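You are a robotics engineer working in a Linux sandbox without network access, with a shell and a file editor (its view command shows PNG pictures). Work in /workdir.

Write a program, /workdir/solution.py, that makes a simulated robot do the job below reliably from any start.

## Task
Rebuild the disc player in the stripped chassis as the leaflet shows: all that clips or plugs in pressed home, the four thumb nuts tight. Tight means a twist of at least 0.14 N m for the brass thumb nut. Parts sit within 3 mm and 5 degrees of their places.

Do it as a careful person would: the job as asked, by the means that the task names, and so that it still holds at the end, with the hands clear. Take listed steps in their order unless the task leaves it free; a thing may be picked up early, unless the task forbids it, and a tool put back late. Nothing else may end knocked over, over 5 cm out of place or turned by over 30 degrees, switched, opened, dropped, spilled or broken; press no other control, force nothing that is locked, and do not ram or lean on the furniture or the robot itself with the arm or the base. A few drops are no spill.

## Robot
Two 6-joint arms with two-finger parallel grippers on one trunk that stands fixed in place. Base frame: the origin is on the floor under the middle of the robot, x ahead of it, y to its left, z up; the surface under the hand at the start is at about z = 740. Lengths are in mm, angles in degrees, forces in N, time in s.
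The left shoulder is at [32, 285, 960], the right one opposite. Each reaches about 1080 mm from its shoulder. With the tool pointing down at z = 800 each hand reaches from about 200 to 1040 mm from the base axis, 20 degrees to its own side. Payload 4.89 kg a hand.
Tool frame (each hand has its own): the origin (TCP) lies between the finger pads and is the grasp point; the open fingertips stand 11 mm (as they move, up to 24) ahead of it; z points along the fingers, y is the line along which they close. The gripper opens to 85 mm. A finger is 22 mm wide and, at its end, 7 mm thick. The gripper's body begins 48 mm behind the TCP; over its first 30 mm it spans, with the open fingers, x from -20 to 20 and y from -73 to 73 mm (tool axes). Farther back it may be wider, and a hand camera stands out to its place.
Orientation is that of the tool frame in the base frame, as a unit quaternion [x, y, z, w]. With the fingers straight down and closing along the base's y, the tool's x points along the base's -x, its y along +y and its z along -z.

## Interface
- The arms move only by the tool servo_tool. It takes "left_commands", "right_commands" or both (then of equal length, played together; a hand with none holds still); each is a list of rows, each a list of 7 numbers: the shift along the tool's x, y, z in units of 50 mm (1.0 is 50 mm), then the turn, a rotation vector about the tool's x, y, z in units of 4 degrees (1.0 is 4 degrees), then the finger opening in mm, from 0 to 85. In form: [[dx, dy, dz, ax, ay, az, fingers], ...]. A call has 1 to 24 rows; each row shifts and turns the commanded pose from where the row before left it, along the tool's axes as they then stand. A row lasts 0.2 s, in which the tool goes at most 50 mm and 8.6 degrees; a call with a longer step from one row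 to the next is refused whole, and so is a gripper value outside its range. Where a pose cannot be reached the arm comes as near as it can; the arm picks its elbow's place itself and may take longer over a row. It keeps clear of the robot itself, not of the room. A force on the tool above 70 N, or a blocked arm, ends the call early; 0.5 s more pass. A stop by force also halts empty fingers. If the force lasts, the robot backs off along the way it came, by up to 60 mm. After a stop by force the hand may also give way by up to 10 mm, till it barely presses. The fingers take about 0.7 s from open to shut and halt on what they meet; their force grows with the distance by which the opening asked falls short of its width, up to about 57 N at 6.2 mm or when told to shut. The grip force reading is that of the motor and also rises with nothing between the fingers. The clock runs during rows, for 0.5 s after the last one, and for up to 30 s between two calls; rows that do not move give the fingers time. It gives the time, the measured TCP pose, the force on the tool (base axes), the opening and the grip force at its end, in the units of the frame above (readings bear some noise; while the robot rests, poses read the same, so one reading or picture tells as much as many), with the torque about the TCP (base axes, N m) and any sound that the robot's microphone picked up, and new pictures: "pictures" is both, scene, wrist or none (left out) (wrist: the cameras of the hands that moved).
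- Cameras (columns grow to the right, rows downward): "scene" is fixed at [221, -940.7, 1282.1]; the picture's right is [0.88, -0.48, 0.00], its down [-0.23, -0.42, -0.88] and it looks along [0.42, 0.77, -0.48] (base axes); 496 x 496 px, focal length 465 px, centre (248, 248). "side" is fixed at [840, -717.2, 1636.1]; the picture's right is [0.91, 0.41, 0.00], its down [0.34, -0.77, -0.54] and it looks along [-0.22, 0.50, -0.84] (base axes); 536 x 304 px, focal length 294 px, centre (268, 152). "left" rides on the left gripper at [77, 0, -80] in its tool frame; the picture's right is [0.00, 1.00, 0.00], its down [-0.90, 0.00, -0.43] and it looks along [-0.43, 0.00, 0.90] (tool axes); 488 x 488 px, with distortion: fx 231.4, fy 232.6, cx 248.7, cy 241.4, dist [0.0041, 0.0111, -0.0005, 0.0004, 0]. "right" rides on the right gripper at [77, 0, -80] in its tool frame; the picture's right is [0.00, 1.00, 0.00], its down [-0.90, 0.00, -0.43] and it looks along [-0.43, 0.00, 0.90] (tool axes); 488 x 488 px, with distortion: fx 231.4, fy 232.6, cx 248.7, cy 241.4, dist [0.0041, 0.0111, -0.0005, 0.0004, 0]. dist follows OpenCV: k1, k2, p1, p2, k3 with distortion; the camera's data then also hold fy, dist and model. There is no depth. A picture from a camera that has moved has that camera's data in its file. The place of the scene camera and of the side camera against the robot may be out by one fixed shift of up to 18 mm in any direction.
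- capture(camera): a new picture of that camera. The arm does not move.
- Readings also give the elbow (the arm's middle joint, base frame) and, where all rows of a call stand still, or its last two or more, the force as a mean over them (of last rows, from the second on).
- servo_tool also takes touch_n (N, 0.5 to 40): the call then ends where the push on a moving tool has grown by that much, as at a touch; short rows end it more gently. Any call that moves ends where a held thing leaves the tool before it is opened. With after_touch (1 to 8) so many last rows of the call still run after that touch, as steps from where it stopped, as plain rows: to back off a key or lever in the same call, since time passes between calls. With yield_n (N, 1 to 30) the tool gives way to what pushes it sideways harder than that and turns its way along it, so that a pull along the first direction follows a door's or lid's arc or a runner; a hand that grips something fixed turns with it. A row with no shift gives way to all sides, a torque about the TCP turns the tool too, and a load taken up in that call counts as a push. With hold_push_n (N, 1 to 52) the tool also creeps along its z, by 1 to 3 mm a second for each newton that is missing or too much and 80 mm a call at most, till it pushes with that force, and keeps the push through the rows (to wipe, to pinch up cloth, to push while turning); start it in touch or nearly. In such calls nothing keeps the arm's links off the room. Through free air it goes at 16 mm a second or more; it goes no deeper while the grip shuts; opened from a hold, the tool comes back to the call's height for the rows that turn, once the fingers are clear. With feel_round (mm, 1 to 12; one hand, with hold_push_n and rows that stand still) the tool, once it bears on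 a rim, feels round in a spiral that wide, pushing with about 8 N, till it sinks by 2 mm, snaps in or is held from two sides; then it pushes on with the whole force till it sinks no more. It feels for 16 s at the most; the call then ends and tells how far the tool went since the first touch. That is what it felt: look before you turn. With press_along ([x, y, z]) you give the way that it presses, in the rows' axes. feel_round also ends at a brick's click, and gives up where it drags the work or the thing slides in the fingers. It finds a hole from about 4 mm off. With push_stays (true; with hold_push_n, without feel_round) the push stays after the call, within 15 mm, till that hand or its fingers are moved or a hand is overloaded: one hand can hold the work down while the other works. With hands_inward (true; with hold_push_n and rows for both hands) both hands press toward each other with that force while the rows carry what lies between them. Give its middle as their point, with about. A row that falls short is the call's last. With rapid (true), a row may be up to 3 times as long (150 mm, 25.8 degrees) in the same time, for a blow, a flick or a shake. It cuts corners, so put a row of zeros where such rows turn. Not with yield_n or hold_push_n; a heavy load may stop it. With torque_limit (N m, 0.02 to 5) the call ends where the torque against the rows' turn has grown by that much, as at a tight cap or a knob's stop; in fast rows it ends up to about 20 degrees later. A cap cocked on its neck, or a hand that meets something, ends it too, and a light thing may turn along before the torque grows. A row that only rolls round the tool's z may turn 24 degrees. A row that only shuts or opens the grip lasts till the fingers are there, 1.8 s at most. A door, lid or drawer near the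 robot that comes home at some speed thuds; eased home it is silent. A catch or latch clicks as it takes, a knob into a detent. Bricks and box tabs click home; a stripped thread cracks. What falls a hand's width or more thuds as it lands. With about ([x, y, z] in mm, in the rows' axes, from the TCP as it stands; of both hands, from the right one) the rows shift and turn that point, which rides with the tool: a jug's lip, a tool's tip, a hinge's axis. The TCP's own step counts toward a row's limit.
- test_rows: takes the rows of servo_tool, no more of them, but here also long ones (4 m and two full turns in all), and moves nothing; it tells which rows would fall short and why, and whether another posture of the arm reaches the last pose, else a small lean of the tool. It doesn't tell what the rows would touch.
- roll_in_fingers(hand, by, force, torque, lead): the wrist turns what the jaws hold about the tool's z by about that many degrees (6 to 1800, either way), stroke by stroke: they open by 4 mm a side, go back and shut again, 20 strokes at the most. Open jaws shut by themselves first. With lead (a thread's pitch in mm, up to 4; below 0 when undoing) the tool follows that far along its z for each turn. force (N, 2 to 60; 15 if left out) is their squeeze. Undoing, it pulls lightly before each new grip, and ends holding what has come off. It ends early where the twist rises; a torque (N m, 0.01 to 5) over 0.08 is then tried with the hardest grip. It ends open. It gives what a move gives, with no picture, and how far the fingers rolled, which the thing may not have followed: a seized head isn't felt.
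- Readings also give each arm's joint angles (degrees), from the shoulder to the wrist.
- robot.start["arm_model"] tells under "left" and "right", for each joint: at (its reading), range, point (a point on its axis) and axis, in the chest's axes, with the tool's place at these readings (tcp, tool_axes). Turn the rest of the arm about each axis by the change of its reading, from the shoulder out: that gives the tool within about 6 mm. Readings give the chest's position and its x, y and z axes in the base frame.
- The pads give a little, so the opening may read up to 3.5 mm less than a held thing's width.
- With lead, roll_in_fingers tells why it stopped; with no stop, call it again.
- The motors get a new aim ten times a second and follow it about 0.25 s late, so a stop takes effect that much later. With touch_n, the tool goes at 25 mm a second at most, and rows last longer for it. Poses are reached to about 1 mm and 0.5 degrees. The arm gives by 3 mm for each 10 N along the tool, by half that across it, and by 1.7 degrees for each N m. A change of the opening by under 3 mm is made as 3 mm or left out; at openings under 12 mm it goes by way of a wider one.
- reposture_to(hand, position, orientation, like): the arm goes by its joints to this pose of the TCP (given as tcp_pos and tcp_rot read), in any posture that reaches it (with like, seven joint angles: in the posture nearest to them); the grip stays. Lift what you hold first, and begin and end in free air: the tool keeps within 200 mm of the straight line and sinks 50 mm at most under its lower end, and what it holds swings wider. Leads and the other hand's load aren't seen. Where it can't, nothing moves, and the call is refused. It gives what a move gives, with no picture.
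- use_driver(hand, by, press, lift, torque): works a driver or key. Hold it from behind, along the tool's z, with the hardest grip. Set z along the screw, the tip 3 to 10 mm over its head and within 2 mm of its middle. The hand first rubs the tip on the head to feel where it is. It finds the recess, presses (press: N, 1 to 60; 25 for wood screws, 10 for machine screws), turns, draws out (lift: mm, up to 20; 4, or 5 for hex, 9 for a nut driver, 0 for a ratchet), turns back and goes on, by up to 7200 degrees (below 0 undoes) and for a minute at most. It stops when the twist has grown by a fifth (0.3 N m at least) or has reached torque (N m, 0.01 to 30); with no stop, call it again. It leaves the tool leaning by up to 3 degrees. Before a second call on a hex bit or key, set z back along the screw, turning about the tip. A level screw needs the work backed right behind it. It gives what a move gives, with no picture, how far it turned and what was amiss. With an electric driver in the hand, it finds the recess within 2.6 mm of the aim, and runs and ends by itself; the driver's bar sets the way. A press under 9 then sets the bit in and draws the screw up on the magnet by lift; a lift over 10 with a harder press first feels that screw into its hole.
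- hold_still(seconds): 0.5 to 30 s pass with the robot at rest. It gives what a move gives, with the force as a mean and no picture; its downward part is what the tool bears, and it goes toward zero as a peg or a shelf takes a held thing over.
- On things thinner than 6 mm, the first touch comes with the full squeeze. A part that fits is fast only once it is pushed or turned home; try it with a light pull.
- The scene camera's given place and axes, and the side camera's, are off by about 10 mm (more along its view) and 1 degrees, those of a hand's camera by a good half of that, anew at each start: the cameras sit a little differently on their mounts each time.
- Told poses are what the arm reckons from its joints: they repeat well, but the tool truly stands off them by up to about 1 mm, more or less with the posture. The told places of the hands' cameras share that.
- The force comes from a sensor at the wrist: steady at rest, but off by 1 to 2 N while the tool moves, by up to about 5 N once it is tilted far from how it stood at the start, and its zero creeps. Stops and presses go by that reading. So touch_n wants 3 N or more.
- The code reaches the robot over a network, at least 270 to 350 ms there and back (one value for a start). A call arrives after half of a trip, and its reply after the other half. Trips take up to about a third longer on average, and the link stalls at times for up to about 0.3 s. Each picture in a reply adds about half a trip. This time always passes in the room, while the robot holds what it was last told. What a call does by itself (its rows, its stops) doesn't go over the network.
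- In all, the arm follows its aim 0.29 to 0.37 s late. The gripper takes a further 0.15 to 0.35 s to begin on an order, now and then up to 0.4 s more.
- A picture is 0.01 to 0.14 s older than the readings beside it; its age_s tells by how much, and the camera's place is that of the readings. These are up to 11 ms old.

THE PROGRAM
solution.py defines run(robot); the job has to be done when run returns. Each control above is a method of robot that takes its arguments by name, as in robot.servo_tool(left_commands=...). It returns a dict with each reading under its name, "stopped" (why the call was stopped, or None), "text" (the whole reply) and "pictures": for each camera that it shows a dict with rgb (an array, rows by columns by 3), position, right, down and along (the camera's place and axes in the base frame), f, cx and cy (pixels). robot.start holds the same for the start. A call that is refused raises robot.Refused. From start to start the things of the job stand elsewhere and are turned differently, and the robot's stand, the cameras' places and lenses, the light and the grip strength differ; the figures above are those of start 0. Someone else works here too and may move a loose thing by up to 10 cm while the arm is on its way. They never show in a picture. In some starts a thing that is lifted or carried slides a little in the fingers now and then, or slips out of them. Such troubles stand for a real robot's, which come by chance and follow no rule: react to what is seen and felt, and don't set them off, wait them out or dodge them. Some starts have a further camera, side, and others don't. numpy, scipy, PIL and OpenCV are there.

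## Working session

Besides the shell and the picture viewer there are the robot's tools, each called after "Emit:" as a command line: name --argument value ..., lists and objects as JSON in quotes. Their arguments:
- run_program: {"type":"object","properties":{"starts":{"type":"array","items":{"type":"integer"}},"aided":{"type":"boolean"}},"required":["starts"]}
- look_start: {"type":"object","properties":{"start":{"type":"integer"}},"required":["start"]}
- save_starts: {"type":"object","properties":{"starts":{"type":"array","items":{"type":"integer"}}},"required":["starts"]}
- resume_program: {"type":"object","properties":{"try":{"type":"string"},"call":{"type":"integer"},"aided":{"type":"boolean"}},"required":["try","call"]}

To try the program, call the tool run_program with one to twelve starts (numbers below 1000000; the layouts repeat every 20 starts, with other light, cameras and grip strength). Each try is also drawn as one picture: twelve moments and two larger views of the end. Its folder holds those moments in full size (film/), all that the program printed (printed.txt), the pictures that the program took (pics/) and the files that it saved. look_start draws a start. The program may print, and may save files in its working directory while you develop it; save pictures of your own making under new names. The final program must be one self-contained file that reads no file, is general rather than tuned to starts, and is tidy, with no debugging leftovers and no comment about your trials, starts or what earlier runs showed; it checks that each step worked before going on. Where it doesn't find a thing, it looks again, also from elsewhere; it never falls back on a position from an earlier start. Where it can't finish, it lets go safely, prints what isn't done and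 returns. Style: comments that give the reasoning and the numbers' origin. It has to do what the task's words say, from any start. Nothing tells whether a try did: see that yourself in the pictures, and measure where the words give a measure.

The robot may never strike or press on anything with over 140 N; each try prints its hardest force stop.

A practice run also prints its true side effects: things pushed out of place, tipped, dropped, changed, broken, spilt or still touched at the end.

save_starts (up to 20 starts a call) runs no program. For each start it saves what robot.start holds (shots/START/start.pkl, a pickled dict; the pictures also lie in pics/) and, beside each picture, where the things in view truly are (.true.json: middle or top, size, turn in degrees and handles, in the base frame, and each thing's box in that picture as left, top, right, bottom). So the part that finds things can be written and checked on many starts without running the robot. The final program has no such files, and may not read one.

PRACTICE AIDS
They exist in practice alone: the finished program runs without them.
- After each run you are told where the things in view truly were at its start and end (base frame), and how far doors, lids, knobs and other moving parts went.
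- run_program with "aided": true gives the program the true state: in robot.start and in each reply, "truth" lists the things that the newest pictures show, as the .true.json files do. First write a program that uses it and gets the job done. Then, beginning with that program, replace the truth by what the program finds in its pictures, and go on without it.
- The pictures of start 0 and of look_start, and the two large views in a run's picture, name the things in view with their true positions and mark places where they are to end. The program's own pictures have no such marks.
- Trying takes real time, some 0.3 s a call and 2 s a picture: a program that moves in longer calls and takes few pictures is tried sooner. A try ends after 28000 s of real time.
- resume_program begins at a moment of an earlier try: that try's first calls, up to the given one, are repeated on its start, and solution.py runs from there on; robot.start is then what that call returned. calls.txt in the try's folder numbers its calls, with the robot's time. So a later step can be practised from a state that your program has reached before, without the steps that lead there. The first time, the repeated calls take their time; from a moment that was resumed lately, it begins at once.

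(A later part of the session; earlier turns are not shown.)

```bash
cd /workdir; cat src/e_arm.py src/f_workplace.py src/g_looking.py
```

```text
# ---------------------------------------------------------------------------------------------
# One arm: its kinematics, its moves and its camera
# ---------------------------------------------------------------------------------------------

DOWN = pose(rotation=np.diag([-1.0, 1.0, -1.0]))  # fingers down, camera toward the robot


class Trouble(Exception):
    """A step did not work out; it may be tried again."""


class Lost(Trouble):
    """The part is not where it was thought to be."""


class Stuck(Exception):
    """A step did not work out, and trying it again would not help."""


class Eye:
    """A hand camera: told is its pose on the tool as reported, mount the correction to that,
    cast the mat's hue in its pictures."""

    def __init__(self, told):
        self.told, self.mount, self.cast = told, np.eye(4), np.array([-0.2, 0.03])

    @property
    def on_tool(self):
        return self.told @ self.mount


class Arm:
    # Read off robot.start["arm_model"]: link lengths, and how far the upper arm, the forearm
    # and the wrist stand toward the robot's middle from the first joint's axis.
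    UPPER, FORE, WRIST, TOOL = 425, 392, 100, 242
    INSETS = 138, 7, 134

    def __init__(self, robot, side):
        self.robot, self.side = robot, side
        self.sign = 1 if side == "left" else -1
        model = robot.start["arm_model"][side]
        self.root = np.add(robot.start["chest position"], model["point"][0])
        self.limits = np.delete(np.array(model["range"]), 2, axis=0) + (4, -4)  # the third is fixed
        self.snaps, self.bent = 0, False
        self.read(robot.start)
        self.aim, self.jaw = self.tool, min(self.opening, 85)
        self.eye = Eye(inverse(self.tool) @ told_place(robot.start["pictures"][side]))

    def read(self, reply):
        self.reply = reply
        self.tool = pose(reply[self.side + "_tcp_pos"],
                         Rotation.from_quat(reply[self.side + "_tcp_rot"]).as_matrix())
        self.opening = reply[self.side + "_opening"]
        self.force = np.array(reply[self.side + "_contact_force"])
        self.listen(reply)

    def listen(self, reply):
        self.snaps += any(line.startswith("heard") and "snap" in line for line in reply["text"].splitlines())

    def joints(self, tool):
        """The six joint angles for a tool pose, elbow up and wrist behind; None if out of reach."""
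        wrist = tool[:3, 3] - self.TOOL * tool[:3, 2] - self.root
        radius = np.hypot(*wrist[:2])
        if radius < self.INSETS[2] + 30:
            return None
        heading = np.arctan2(wrist[1], wrist[0]) + self.sign * np.arcsin(self.INSETS[2] / radius)
        ahead = np.array([np.cos(heading), np.sin(heading), 0])
        left = np.cross(Z, ahead)
        link = unit(np.cross(tool[:3, 2], left))
        x, z = (wrist - self.WRIST * link) @ np.array([ahead, Z]).T
        cosine = (x * x + z * z - self.UPPER ** 2 - self.FORE ** 2) / (2 * self.UPPER * self.FORE)
        if abs(cosine) > 0.985:  # a straight elbow cannot follow small moves
            return None
        elbow = np.arccos(cosine)
        shoulder = np.arctan2(x, z) - np.arctan2(self.FORE * np.sin(elbow), self.UPPER + self.FORE * cosine)
        found = np.degrees([-self.sign * heading, shoulder, elbow,
                            shoulder + elbow + np.arctan2(link[2], link @ ahead),
                            np.arccos(-self.sign * tool[:3, 2] @ left),
                            -self.sign * np.arctan2(link @ tool[:3, 1], -link @ tool[:3, 0])])
        within = (found > self.limits[:, 0]) & (found < self.limits[:, 1])
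        return found if within.all() and 25 < found[4] < 155 else None  # the wrist locks at 0 and 180

    def chain(self, joints):
        """The tool pose at these joint angles, and balls (x, y, z, radius) that cover the arm."""
        frame = pose(self.root) @ turn(Z, -self.sign * joints[0])
        upper = frame @ turn(Y, joints[1])
        fore = upper @ shift(0, 0, self.UPPER) @ turn(Y, joints[2])
        link = fore @ shift(0, -self.sign * self.INSETS[2], self.FORE) @ turn(Y, -joints[3])
        wrist = link @ shift(self.WRIST, 0, 0) @ turn(X, self.sign * (joints[4] - 90))
        tool = wrist @ shift(0, 0, -self.TOOL) @ turn(Z, self.sign * joints[5]) @ DOWN
        a, b, c = -self.sign * np.array(self.INSETS)
        spans = [(upper, (0, a, 150), (0, a, self.UPPER), 62), (fore, (0, b, 0), (0, b, self.FORE), 48),
                 (fore, (0, self.sign * 10, 0), (0, a, 0), 62),
                 (fore, (0, self.sign * 14, self.FORE - 70), (0, self.sign * 14, self.FORE), 50),
                 (fore, (0, 0, self.FORE), (0, c, self.FORE), 46),
                 (link, (-20, 0, 0), (self.WRIST, 0, 0), 46), (wrist, (0, 0, 20), (0, 0, -60), 46)]
        return tool, np.vstack([np.c_[apply(place, np.linspace(start, end, 8)), np.full(8, radius)]
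                                for place, start, end, radius in spans])

    def rows(self, poses, jaw, stride):
        """servo_tool's rows through these poses: at most stride mm and 8.3 degrees each."""
        rows, last = [], self.aim
        for goal in poses:
            step = step_of(inverse(last) @ goal)
            count = max(1, int(np.ceil(max(np.linalg.norm(step[:3]) / stride, np.linalg.norm(step[3:]) / 8.3))))
            start = last
            for k in range(1, count + 1):
                here = start @ twist(step * k / count)
                rows.append(([*(step_of(inverse(last) @ here) / (50, 50, 50, 4, 4, 4)), jaw], here))
                last = here
        return rows

    def move(self, poses, jaw=None, stride=48, rest=0, look=False, **options):
        """Moves through the poses and rests for some rows. Tells whether it got to the end."""
        self.jaw = self.jaw if jaw is None else float(np.clip(jaw, 0, 85))
        rows = self.rows(list(poses) + [poses[-1] if poses else self.aim] * rest, self.jaw, stride)
        while rows:
            now, rows = rows[:24], rows[24:]
            self.read(self.robot.servo_tool(**{self.side + "_commands": [row for row, _ in now]},
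                                            pictures="wrist" if look and not rows else "none", **options))
            self.aim = now[-1][1]
            if self.reply["stopped"] or re.search("out of reach|leant on", self.reply["text"]):
                self.aim = self.tool
                if "left the tool" in (self.reply["stopped"] or ""):
                    raise Lost("it slipped out of the fingers")
                return False
        distance, degrees = apart(self.aim, self.tool)
        pushing, free = "hold_push_n" in options, np.linalg.norm(self.force) < 6
        if pushing or (free and (self.bent or distance > 3 or degrees > 1.5)):
            self.aim = self.tool  # the robot has shifted its own aim
        self.bent = pushing or (self.bent and not free)
        return True

    def settle(self, goal, within):
        """Nudges the tool toward a pose. The joints move in steps worth about 1 mm, so a small
        nudge does nothing or too much, and it may take a few."""
        for _ in range(4):
            miss = goal[:3, 3] - self.tool[:3, 3]
            if (np.abs(miss) < within).all():
                break
            self.move([moved(self.aim, 0.6 * miss)])

    def lower(self, distance, force=5, **options):
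        """Goes straight down, at 10 mm a second, till it touches. Tells whether it did."""
        return not self.move([moved(self.aim, -distance * Z)], stride=2, touch_n=force, **options)

    def push(self, force, aside=(0, 0, 0), **options):
        """Presses straight down, however the tool leans, after a small shift."""
        self.move([moved(self.aim, aside)], rest=3, hold_push_n=force, press_along=list(-self.aim[2, :3]), **options)

    def roll(self, degrees, torque, lead):
        """Screws on what the fingers hold, and leaves them open. Tells whether the twist rose to
        the torque, and how far they rolled."""
        self.read(self.robot.roll_in_fingers(hand=self.side, by=degrees, torque=torque, lead=lead))
        self.aim, self.jaw = self.tool, self.opening
        text = self.reply["text"]
        return "rose to the torque" in text, abs(float(re.search(r"rolled: (\S+)", text)[1]))

    def view(self):
        """The picture that came with the last move, or a new one."""
        reply = self.reply
        if self.side not in (reply.get("pictures") or {}):
            reply = self.robot.capture(camera=self.side)
            self.listen(reply)
        return View(reply["pictures"][self.side], self.eye, self.opening)
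# ---------------------------------------------------------------------------------------------
# The workplace as the program knows it, and ways through it
# ---------------------------------------------------------------------------------------------

CRUISE = 80  # height of the lowest point on long ways: the finished player is 65 mm high


@dataclass(eq=False)
class Part:
    kind: Kind
    place: object = None  # its pose; None while it has not been found
    home: bool = False


def gap(tool, opening, things, limit, load=None):
    """The room left round the hand and its load (solid, pose in the tool), up to limit."""
    moving = [(hand(round(opening)), tool)] + ([(load[0], tool @ load[1])] if load else [])
    for one, other in itertools.product(moving, things):
        limit = clearance(one, other, limit)
        if limit < -2:
            break
    return limit


class Workplace:
    def __init__(self):
        # The frame is where the chassis stood at first; the chassis itself is loose and may shift.
        self.frame = self.chassis = shift(650, 0, BENCH + MAT_THICKNESS)  # until it has been seen
        self.leaflet = LEAFLET_PLACE
        self.parts = [Part(KINDS[step.name]) for step in STEPS]

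    def fixtures(self):
        return ([(solid, self.frame) for solid in (GROUND, HOLDERS, FURNITURE)]
                + [(CHASSIS, self.chassis), (LEAFLET, self.frame @ self.leaflet)])

    def move_chassis(self, place):
        for part in self.parts:
            if part.home:
                part.place = place @ inverse(self.chassis) @ part.place
        self.chassis = place

    def things(self, but=()):
        return self.fixtures() + [(part.kind.solid, part.place) for part in self.parts
                                  if part.place is not None and part not in but]

    def free_spot(self, side, but):
        """The point on one half of the mat that has the most room round it."""
        spots = apply(self.frame, [(x, side * y, 12) for x in range(-70, 161, 15) for y in range(240, 391, 15)])
        room = np.min([solid.distance(apply(inverse(place), spots)) for solid, place in self.things(but)[1:]], axis=0)
        return spots[np.argmax(np.minimum(room, 90) - np.abs(spots[:, 0] - 650) / 20)] - 12 * Z

    def reaches(self, arm, tool):
        """Whether the arm gets to this pose with its links clear of the furniture."""
        joints = arm.joints(tool)
        if joints is None:
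            return False
        balls = arm.chain(joints)[1]
        return not any((solid.distance(apply(inverse(place), balls[:, :3])) < balls[:, 3] + 8).any()
                       for solid, place in self.fixtures())

    def free(self, arm, tool, opening, things, room, load=None):
        """Whether the arm gets to this pose with so much room round the hand and its load."""
        return self.reaches(arm, tool) and gap(tool, opening, things, room, load) >= room

    def aloft(self, arm, tool, load, height):
        """The pose lifted till all of hand and load is this far over the mat."""
        moving = [(hand(40), tool)] + ([(load[0], tool @ load[1])] if load else [])
        lowest = min(solid.bottom(place) for solid, place in moving)
        lifted = moved(tool, Z * max(0, self.frame[2, 3] + height - lowest))
        inward = unit((arm.root - tool[:3, 3]) * (1, 1, 0))
        for back in (0, 30, 60):  # far out, the arm has to draw in to get up
            if arm.joints(moved(lifted, inward * back)) is not None:
                return moved(lifted, inward * back)
        return lifted

    def route(self, arm, start, goal, *conditions):
        """Poses that lead from start to goal in free air, or None. Near the shelf the arm may
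        have to go round by the middle of its half of the mat."""
        way = self.leg(arm, start, goal, *conditions)
        if way is None:
            hub = self.frame @ shift(40, arm.sign * 220, 190) @ DOWN
            there = self.leg(arm, start, hub, *conditions)
            on = there and self.leg(arm, hub, goal, *conditions)
            way = on and there + on
        return way

    def leg(self, arm, start, goal, opening, things, load=None):
        """Up, over and down. The middle part runs evenly in the joints, which keeps it inside
        their ranges."""
        near = apart(start, goal)[0] < 130
        for height, room in [(0, 12)] * int(near) + [(CRUISE, 2), (CRUISE + 70, 2)]:
            up, over = (self.aloft(arm, end, load, height) for end in (start, goal))
            ends = arm.joints(up), arm.joints(over)
            if ends[0] is None or ends[1] is None:
                continue
            count = int(max(apart(up, over)[0] / 42, np.abs(ends[1] - ends[0]).max() / 7.5)) + 1
            middle = [arm.chain(joints)[0] for joints in np.linspace(*ends, count + 1)[1:-1]]
            halves = [a @ twist(step_of(inverse(a) @ b) * share) for a, b in ((start, up), (over, goal))
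                      for share in (0.3, 0.6, 1.0) if apart(a, b)[0] > 1]
            if all(self.free(arm, each, opening, things, room, load) for each in halves + middle):
                # The arm lags its aim by about 0.3 s; a second row at a corner keeps it square.
                return ([up, up] * int(apart(start, up)[0] > 1) + middle
                        + [over, over] * int(apart(over, goal)[0] > 1) + [goal])
        return None
# ---------------------------------------------------------------------------------------------
# Looking round: the chassis, the cameras' seats and the loose parts
# ---------------------------------------------------------------------------------------------

# Where loose parts are looked for, in the player's frame: left of the chassis, right, behind.
AREAS = {1: ((-340, 130), (300, 530)), -1: ((-340, -530), (300, -130)), 0: ((90, -280), (240, 320))}


class Looking:
    def __init__(self, robot):
        self.robot, self.room = robot, Workplace()
        self.arms = {arm.sign: arm for arm in (Arm(robot, "left"), Arm(robot, "right"))}
        self.active = None

    def travel(self, arm, goal, jaw=None, load=None, but=(), look=False):
        """Takes an arm to a pose through free air. Only one arm at a time is over the bench."""
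        if self.active not in (None, arm):
            self.park(self.active)
        self.active = arm
        opening = arm.opening if jaw is None else jaw
        way = self.room.route(arm, arm.aim, goal, min(opening, 85), self.room.things(but), load)
        if way is None:
            raise Trouble("no free way for the arm")
        if load:  # it comes down by feel, since things may have been moved
            arrived = arm.move(way[:-1], stride=30) and arm.move([goal], stride=5, rest=1, look=look, touch_n=12)
        else:
            arrived = arm.move(way, jaw, rest=1, look=look)
        if not arrived:
            raise Trouble("the arm was stopped on its way")

    def park(self, arm):
        self.active = None
        self.travel(arm, shift(400, arm.sign * 330, 1000) @ DOWN)
        self.active = None

    def look_from(self, arm, camera, yaw=0, tilt=12, jaw=85):
        """A view with the camera at or near this point of the player's frame, or None.

        The camera looks 25 degrees toward the fingers, so a tool tilted by 12 degrees sees what
        lies under it best; where that is too far out, the tool leans the other way."""
        frame, things = self.room.frame, self.room.things()
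        options = itertools.product((0, -12, -24, -36), (0, -30, -60, -90, 30), (0, -30, -60, -90))
        for lean, dx, dy in sorted(options, key=lambda each: np.hypot(*each[1:]) - 2 * each[0]):
            tool = frame @ turn(Z, yaw) @ turn(Y, tilt + lean) @ DOWN
            spot = apply(frame, np.add(camera, (dx, arm.sign * dy, 0)))
            tool = moved(tool, spot - (tool @ arm.eye.on_tool)[:3, 3])
            if self.room.free(arm, tool, jaw, things, 8) and self.room.route(arm, arm.aim, tool, 85, things):
                self.travel(arm, tool, jaw, look=True)
                return arm.view()
        return None

    def get_bearings(self, arm):
        """Finds the chassis and corrects the arm's camera by it. Returns the views taken."""
        views = [View(self.robot.start["pictures"][arm.side], arm.eye, self.robot.start[arm.side + "_opening"])]
        for x, y in ((590, 60), (500, 0), (680, 0), (590, 200)):
            self.travel(arm, shift(x, arm.sign * y, 1040) @ DOWN, 85, look=True)
            views.append(arm.view())
            find_fingers(arm.eye, views[-2:])
            frame, worth = find_chassis(views[-1:])
            if worth > 0.24:  # a chassis scores over 0.3
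                break
        else:
            raise Trouble("the chassis was not found")
        self.room.frame = self.room.chassis = frame
        for camera, yaw, tilt, jaw in (((-90, 20), 0, 0, 60), ((-20, 160), -75, 0, 25),
                                       ((0, -30), 75, 0, 85), ((-140, 120), 0, -12, 85)):
            views.append(self.look_from(arm, (camera[0], arm.sign * camera[1], 200), arm.sign * yaw, tilt, jaw))
        views = [view for view in views[1:] if view]
        self.room.frame = self.room.chassis = calibrate(arm.eye, views, frame)[0]
        find_cast(arm.eye, views, self.room.frame)
        return views

    def sweep(self, arm, height=220, offset=0):
        """Views that show each spot on an arm's side of the bench from two places or more."""
        stations = [(-240, 270), (-100, 270), (40, 270), (110, 120 + 40 * arm.sign), (180, 270),
                    (180, 400), (40, 400), (-100, 400), (-240, 400)]
        views = [self.look_from(arm, (x + offset, arm.sign * (y - offset), height)) for x, y in stations]
        return [view for view in views if view]

    def find(self, parts, views, area, inside=False):
        """Looks for these parts in an area of the player's frame, and notes those that show.
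        For the bench the chassis is blanked out of the pictures, so its inside is searched apart."""
        room, hiders = self.room, [(LEAFLET, self.room.frame @ self.room.leaflet)]
        ways = [(Relief(views, room.frame, area, hiders + [(CHASSIS, room.chassis)]), on_the_bench)]
        if inside:
            ways.append((Relief(views, room.frame, area, hiders), in_the_chassis))
        for kind in KINDS.values():
            wanted = [part for part in parts if part.kind is kind and part.place is None]
            things = [each for each in room.things() if each[0] not in (GROUND, FURNITURE)]
            found = [each for way in ways if wanted for each in search(kind, len(wanted), *way, views, things)]
            for part, (_, place) in zip(wanted, sorted(found, key=first, reverse=True)):
                part.place = place

    def look_round(self, parts, spot):
        """Looks for these parts within 130 mm of a point: a thing is moved by 100 mm at most."""
        x, y, _ = apply(inverse(self.room.frame), spot)
        arm = self.arms[1 if y > 0 else -1]
        views = [self.look_from(arm, (x + dx, y + dy, 200)) for dx, dy in ((-70, -60), (-70, 60), (50, 60), (50, -60))]
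        self.find(parts, [view for view in views if view], ((x - 130, y - 130), (x + 130, y + 130)), True)

    def look_again(self, parts, height):
        """Looks for these parts all over the bench, from other places than the survey's."""
        for side, arm in self.arms.items():
            if any(part.place is None for part in parts):
                self.find(parts, self.sweep(arm, height, 35), AREAS[side])
        for x, y in ((130, 130), (130, -90), (0, 90), (0, -90), (-190, 0)):
            if any(part.place is None for part in parts):
                self.look_round(parts, apply(self.room.frame, (x, y, 0)))

    def survey(self):
        self.park(self.arms[-1])
        over, swept = [], {}
        for side, arm in self.arms.items():
            over += self.get_bearings(arm)
            swept[side] = self.sweep(arm)
        room = self.room
        swept[0] = over + [view for side in self.arms for view in swept[side]
                           if apply(inverse(room.frame), view.camera[:3, 3]) @ (1, -side / 2, 0) > -130]
        worth, leaflet = find_leaflet(swept[0], room.frame)
        if worth > 0.4:
            room.leaflet = inverse(room.frame) @ leaflet
        for side in (0, 1, -1):
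            self.find([part for part in room.parts if part.kind.side == side], swept[side], AREAS[side])
        for side in (1, -1):
            if any(part.place is None for part in room.parts):
                self.find(room.parts, swept[side], AREAS[side])
```

```bash
cd /workdir; cat dev/t_f2.py dev/x_job.py dev/sm.py dev/lg.sh dev/resume.txt; cat dev/t_plan.py
```

```text
import sys;A=sys.argv[1:];sys.argv=sys.argv[:1]
exec(open('/workdir/dev/t_plan.py').read())
rng=np.random.default_rng(0)
for n in map(int,A):
    job=job_of(n);p=job.room.parts[3];F=job.room.frame;L=inverse(F)@p.place;out=[]
    for q,s in zip(job.room.parts[:3],STEPS): q.place=job.seat(s);q.home=True
    yaw=np.degrees(np.arctan2(-L[0,1],L[1,1]))
    for k in range(14):
        c=L[:3,3]+rng.normal(0,1.5,3);y=yaw+rng.normal(0,5 if k<8 else 25);c[2]=-5.05 if L[2,3]<0 else L[2,3]
        if c[2]<0: c[0]=max(c[0],205+16*abs(np.sin(np.radians(y)))+3*abs(np.cos(np.radians(y))))
        p.place=F@pose(c)@turn(Z,y);pl=job.choose(STEPS[3],())
        out.append(f'{gname(pl)}{pl.goal.kind[0]}/{pl.opening-pl.grip.width:.0f}' if pl else f'NONE({c[0]:.0f},{wrap(2*y)/2:.0f})')
    print(n-20,*out,flush=True)
# the whole job with logging; RESUME = (checkpoint path, first step) to go on from a checkpoint
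exec(open('/workdir/dev/harness.py').read())
import builtins
def print(*a,file=None,**k):
    builtins.print(*a,file=LOG,flush=True)
TN={'front panel':'black front panel','drive':'black disc drive','decoder board':'green decoder board','mains board':'brown mains board','display':'blue display board','clamp bridge':'grey clamp bridge','cooler':'finned cooler','switch':'mains switch block','tuner':'tuner module','thumb nut':'brass thumb nut','damper':'blue rubber damper','fuse':'white ceramic fuse'}
def true_at(job,part):
    c=apply(part.place,part.kind.solid.centre);ts=[t for t in job.robot.last if t['name']==TN[part.kind.name] and 'centre' in t]
    if not ts: return ''
    t=min(ts,key=lambda t:np.linalg.norm(np.array(t['centre'])-c));return 'truth-belief '+r1(np.array(t['centre'])-c)
def wrap_after(cls,name,after):
    f=getattr(cls,name)
    def g(self,*a,**k):
        r=f(self,*a,**k);after(self,r,*a,**k);return r
    setattr(cls,name,g)
def where(job,part): return r1(apply(inverse(job.room.frame)@part.place,part.kind.solid.centre))+' z'+r1((inverse(job.room.frame)@part.place)[:3,2])
wrap_after(Job,'choose',lambda j,p,s,*a:log('PLAN',s.name,p and f'{p.cost:.1f} {p.arm.side} open {p.opening} grip {gname(p)} -> {p.goal.kind} from {where(j,p.part)}'))
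wrap_after(Job,'close_look',lambda j,r,p:log('   seen',r,where(j,p.part),true_at(j,p.part)))
def rel(arm,tool,t=''): log('     off seat',t,r1(arm.tool[:3,3]-tool[:3,3]),r1(step_of(arm.tool@inverse(tool))[3:]))
wrap_after(Job,'line_up',lambda j,r,s,p:rel(p.arm,r,'hover'))
wrap_after(Job,'sink',lambda j,r,arm,seated,*a:rel(arm,seated,f'sunk {r}'))
wrap_after(Job,'see_seated',lambda j,r,step,plan,*a:log(f'   seated {r:.1f}',true_at(j,plan.part)))
wrap_after(Job,'survey',lambda j,r:(log('frame',r1(j.room.frame[:3,3])),parts(j)))
wrap_after(Job,'look_round',lambda j,r,ps,spot:log('   look_round',[p.place is not None and where(j,p) for p in ps if not p.home]))
wrap_after(Job,'look_again',lambda j,r,ps,h:log('   look_again',[(p.kind.name,p.place is not None) for p in ps if p.place is None]))
_co=Job.carry_out
def co(self,step):
    k=next(i for i,s in enumerate(STEPS) if s is step);save(self,f'step {k} {step.name}');SHOW[0]=1;_co(self,step)
Job.carry_out=co
def find_resume(robot):
    t=robot.start['t']
    if t<1: return None
    for f in sorted(_g.glob('/workdir/runs/*/log.txt'),reverse=True):
        d=os.path.dirname(f)
        if not os.path.exists(d+'/calls.txt'): continue
        T={int(l.split()[0]):float(l.split()[1]) for l in open(d+'/calls.txt') if l[:1].isdigit()}
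        for m in re.finditer(r'CHECKPOINT (\d+) step (\d+)',open(f).read()):
            if abs(T.get(int(m[1]),-9)-t)<0.16 and os.path.exists(f'{d}/ck{m[1]}.pkl'):
                st=pickle.load(open(f'{d}/ck{m[1]}.pkl','rb'))
                if np.linalg.norm(st['arms'][1]['aim'][:3,3]-robot.start['left_tcp_pos'])+np.linalg.norm(st['arms'][-1]['aim'][:3,3]-robot.start['right_tcp_pos'])<8:
                    return f'{d}/ck{m[1]}.pkl',int(m[2]),int(m[2])+int(open('/workdir/dev/resume.txt').read())
    raise SystemExit('no checkpoint')
def run(robot):
    RESUME=find_resume(robot);log('RESUME',RESUME)
    if RESUME: job=load(Job,robot,RESUME[0])
    else: px=Proxy(robot);job=px.job=Job(px)
    try:
        if RESUME:
            for step in STEPS[RESUME[1]:RESUME[2]]: job.carry_out(step)
        else: job.work()
    except Exception: log('GAVE UP',traceback.format_exc())
    save(job,'end');job.leave()
    left=[p.kind.name for p in job.room.parts if not p.home];log('RESULT',left);builtins.print('left',len(left),left[:1])
# python dev/sm.py RUN_DIR... : one line per step: plans, troubles, time
import sys,re
for d in sys.argv[1:]:
    L=open(f'/workdir/runs/{d}/log.txt').read().split('\n');out=[];real=''
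    for i,l in enumerate(L):
        if l.startswith('CHECKPOINT'):
            w=l.split();real=' '.join(w[-4:])
            if w[2]=='step': out.append([f'{w[3]}{w[4][:4]}@{w[1]}'])
        elif not out: 
            if 'look_again' in l and 'False' in l: print('  ',l.strip())
        elif l.startswith('PLAN'): m=re.search(r'(\w)\w+ open \S+ grip (\S+) -> (\w)',l);out[-1].append(''.join(m.groups()) if m else 'NONE')
        elif re.match(r'[a-z][a-z ]+: ',l): out[-1].append('['+l.split(': ',1)[1][:28]+']')
        elif 'seen False' in l: out[-1].append('replan')
        elif 'sunk False' in l: out[-1].append('nosink')
        elif re.match(r'\w*(Error|Stuck|Trouble|Lost|Refused)\w*:',l): out[-1].append('!!'+l[:60])
        elif re.search(r'force on the tool (was|rose|went|above)|blocked|cracks|thud',l): out[-1].append('<'+(re.search(r'thud|crack|blocked',l) or ['force'])[0]+'>')
    print(d,real,'|',' '.join(o[0]+':'+'>'.join(o[1:]) for o in out if len(o)>2 or 'ALL' in sys.argv),[l for l in L if l.startswith('RESULT')][0][:40] if any(l.startswith('RESULT') for l in L) else '')
#!/bin/bash
# dev/lg.sh RUN FROM_CALL [lines]
awk -v n=$2 'f==0 && ($1=="CHECKPOINT" && $2>=n || $1+0>=n && $2 ~ /^t/){f=1} f' /workdir/runs/$1/log.txt | head -${3:-30} | sed 's/ M \[[^]]*\]//; s/hardest press of base, trunk or arm so far: [0-9]* N//; s/the commanded pose now lies.*//' | cut -c1-${W:-210}
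2
exec(open('/workdir/dev/rec.py').read())
class Fake: pass
def job_of(n):
    D=pickle.load(open(f'/workdir/data/s{n}.pkl','rb'));c=pickle.load(open(f'/workdir/data/cal{n}.pkl','rb'));r=Fake();r.start=dict(D['start']);r.start['text']=''
    fake=dict(position=[0,0,0],right=[1,0,0],down=[0,1,0],along=[0,0,1]);r.start['pictures']=dict(left=fake,right=fake)
    job=Job(r);R=job.room;R.frame=R.chassis=c['frame']
    for name,s,p in pickle.load(open(f'/workdir/data/det{n}.pkl','rb')):
        f=KINDS[name].settled(p,R.frame[2,3]);next(q for q in R.parts if q.kind.name==name and q.place is None).place=p if f is None else f
    lf=pickle.load(open('/workdir/data/leaf.pkl','rb'));R.leaflet=lf.get(n,R.leaflet)
    R.parts[17].place=R.frame@shift(157,40,0)
    return job
def dry(job,plan):
    R=job.room;arm=plan.arm;K=plan.part.kind;tool=plan.start@plan.grip.tool;hold=inverse(plan.grip.tool);msg=''
    park=shift(400,arm.sign*330,1000)@DOWN;things=R.things();at=park;n=0
    for options in ([(-60, 0, -55), (0, 55, -50), (0, -55, -50), (-30, 0, -70), (0, 0, -80)],[(0, 0, -30), (0, 0, -40)]):
        for o in options:
            spot=tool@shift(*o)
            if R.free(arm,spot,85,things,5) and R.route(arm,at,spot,85,things): at=spot;n+=1;break
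    if n<2: msg+=f'!look{n}'
    over=moved(plan.goal.place,Z*(K.entry+6 if plan.goal.kind!='mat' else plan.grip.short+15))@plan.grip.tool
    if not R.route(arm,moved(tool,20*Z),over,plan.grip.width,R.things([plan.part]),(K.solid,hold)): msg+='!carry'
    plan.part.place=plan.goal.place
    if not R.route(arm,back(moved(plan.goal.place@plan.grip.tool,plan.grip.short*Z),30),park,plan.grip.width+5,R.things()): msg+='!leave'
    return msg
def why(job,part,goals):
    from collections import Counter
    R=job.room;K=part.kind;things=R.things([part]);names={id(v):k for k,v in globals().items() if isinstance(v,Solid)}
    def blk(arm,tool,w,sl):
        if tool[2,2]>=STEEPEST: return None
        if arm.joints(tool) is None or arm.joints(back(tool,45)) is None: return 'reach'
        if not R.reaches(arm,tool) or not R.reaches(arm,back(tool,30)): return 'arm'
        g=[(min(gap(t,o,[th],4) for t,o in ([(moved(tool,1.7*Z),w),(moved(tool,1.7*Z),min(85,w+2*sl))] if th[0] is GROUND else [(back(tool,d),min(85,w+2*sl)) for d in(0,12,30)]))-(th[0] is GROUND),names[id(th[0])]) for th in things];m=min(g)
        return 'ok' if m[0]>=0 else f'{m[1]}{m[0]:.0f}'
    for k,g in enumerate(K.grips):
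        if k%2: continue
        a=Counter(blk(arm,s@gg.tool,g.width,2.5) for arm in [job.arms[1 if (inverse(R.frame)@part.place)[1,3]>0 else -1]] for gg in K.grips[k:k+2] for s in (K.spun(part.place,15) if K.spin is not None else [part.place]));a.pop(None,0)
        b=Counter(blk(arm,moved(o.place@gg.tool,g.short*Z),g.width,2) for arm in [job.arms[1 if (inverse(R.frame)@part.place)[1,3]>0 else -1]] for gg in K.grips[k:k+2] for o in goals if g.seats or o.kind!='seat');b.pop(None,0)
        if a: print('    grip',k//2,dict(a.most_common(5)),'ok' in a,'->',dict(b.most_common(4)))
if __name__=='__main__':
  for n in map(int,sys.argv[1:]):
    job=job_of(n);line='';t0=time.time()
    for step in STEPS:
        chain=[]
        for _ in range(4):
            plan=job.choose(step,())
            if not plan:
                p=next(p for p in job.room.parts if p.kind.name==step.name and not p.home);L=inverse(job.room.frame)@p.place
                if os.environ.get('W'): print('  ',step.name);why(job,p,[Goal(g,0,'seat') for g in p.kind.spun(job.seat(step),30)]+job.resting_places(p))
                chain.append(f'NONE{apply(L,p.kind.solid.centre).round().astype(int).tolist()}z{L[:3,2].round(1).tolist()}'.replace(' ',''));p.place=job.seat(step);p.home=True;break
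            chain.append(f'{plan.arm.side[0]}{gname(plan)}{plan.goal.kind[0]}{plan.cost:.1f}'+dry(job,plan))
            if plan.goal.kind=='seat': plan.part.home=True;break
        if len(chain)>1 or not plan or plan.cost>3 or '!' in chain[0]: line+=f' {step.name.split()[-1][:4] if "board" not in step.name else step.name[:4]}:'+'>'.join(chain)
    print(n-20,f'{time.time()-t0:.0f}s',line,flush=True)
```

```bash
cd /workdir; (timeout 500 python dev/t_f2.py 21 26 > /tmp/a.txt 2>&1 &) ; timeout 500 python dev/t_f2.py 27 28 > /tmp/b.txt 2>&1; sleep 3; cat /tmp/a.txt /tmp/b.txt; cat dev/t_f.py; grep -n "def hand" -A32 src/b_models.py; grep -n "GROUND\|LEAFLET\|FUSE" src/b_models.py
```

```text
1 4m/12 4m/12 4m/12 4m/5 4m/12 4m/12 3m/5 4m/12 3m/5 3m/12 3m/8 3m/12 0s/12 3m/8
6 6m/8 6m/5 NONE(216,-24) 7m/5 5m/8 NONE(214,-21) 5m/5 NONE(214,-24) 2s/8 1s/8 3m/3 4m/12 2s/8 7m/3
7 7m/5 NONE(216,-22) 7m/3 7m/5 NONE(216,-22) 7m/5 5m/5 7m/5 2s/5 2s/12 2s/12 7m/3 NONE(220,-57) 2s/8
8 NONE(216,-18) NONE(215,-18) 1s/12 2s/12 7m/3 1s/12 NONE(216,-21) 2s/12 NONE(215,24) 2s/12 4m/8 5m/12 1s/12 NONE(212,-12)
import sys;A=sys.argv[1:];sys.argv=sys.argv[:1]
exec(open('/workdir/dev/t_plan.py').read())
for n in map(int,A):
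    job=job_of(n);p=job.room.parts[3];L=inverse(job.room.frame)@p.place
    for q,s in zip(job.room.parts[:3],STEPS): q.place=job.seat(s);q.home=True
    print(n-20,L[:3,3],L[:3,1],'leaflet',job.room.leaflet[:3,3]);why(job,p,[Goal(g,0,'seat') for g in p.kind.spun(job.seat(STEPS[3]),30)]+job.resting_places(p))
23:def hand(opening):
24-    """The room that the hand takes up, in the tool frame; opening in whole millimetres."""
25-    face, tip = opening / 2, fingertip(opening)
26-    finger = (box("", (-11, 11), (face, face + 7), (tip - 38, tip))
27-              + box("", (-8, 8), (face + 7, face + 13), (tip - 40, tip - 4))
28-              + box("", (-15, 15), (face, face + 31), (tip - 60, tip - 39))
29-              + box("", (-20, 20), (0, face + 31), (-70, -47))
30-              + box("", (-20, 20), (0, 60 + opening / 6), (-105, min(tip - 75, -55))))
31-    return Solid(mirrored(finger) + rod("", (0, 0), 78, (-200, -84))
32-                 + box("", (-58, -30), (-20, 20), (-127, -76))  # connector
33-                 + box("", (30, 70), (-7, 7), (-127, -97))  # the camera's stalk
34-                 + box("", (63, 100), (-15, 15), (-118, -76)))  # the camera
35-
36-
37-# The player's frame: origin on the mat under the middle of the chassis, x toward the rear
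38-# wall, y toward the mains board. Each part's own frame lies as the part does in the player.
39-BENCH, MAT_THICKNESS, FLOOR = 740, 8, 15
40-DECKS = FLOOR, 24.5, 34  # where a dropped part may lie in the chassis: floor, boards, drive
41-MAT = np.array([[-115, -440], [205, 440]])
42-STUDS = [(64, 64), (64, -48), (-48, 64), (-48, -48)]
43-
44-
45-def peg(centre, diameter, base, shoulder, top):
46-    """A post with a snap peg on it."""
47-    return rod("white", centre, diameter, (base, shoulder)) + rod("white", centre, 3.5, (shoulder, top))
48-
49-
50-CHASSIS = Solid(
51-    box("steel", (-100, 100), across(361), (11.5, FLOOR))
52-    + mirrored(box("steel", (-100, 100), (178.1, 180.5), (FLOOR, 59))
53-               + box("steel", (-100, -96.7), (169, 178.1), (FLOOR, 45.3))  # the panel's ribs
54-               + box("steel", (-85.6, -82), (169, 178.1), (FLOOR, 45.3)))
55-    + box("steel", (97.6, 100), (-180.5, 122.5), (FLOOR, 59))  # the rear wall and its notch
66:GROUND = Solid(box("mat", *MAT.T, (-MAT_THICKNESS, 0))
70:LEAFLET = Solid(box("paper", (-1, 12), across(422), (-6, 300)) + box("paper", (12, 150), across(422), (-6, 200)))
71:LEAFLET_PLACE = shift(220, 0, -3) @ turn(Y, 30)
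105:FUSE = Solid(rod("white", (0, 0), 5.6, (-10, 10), axis=1) + mirrored(rod("metal", (0, 0), 5.9, (10, 16), axis=1)))
```

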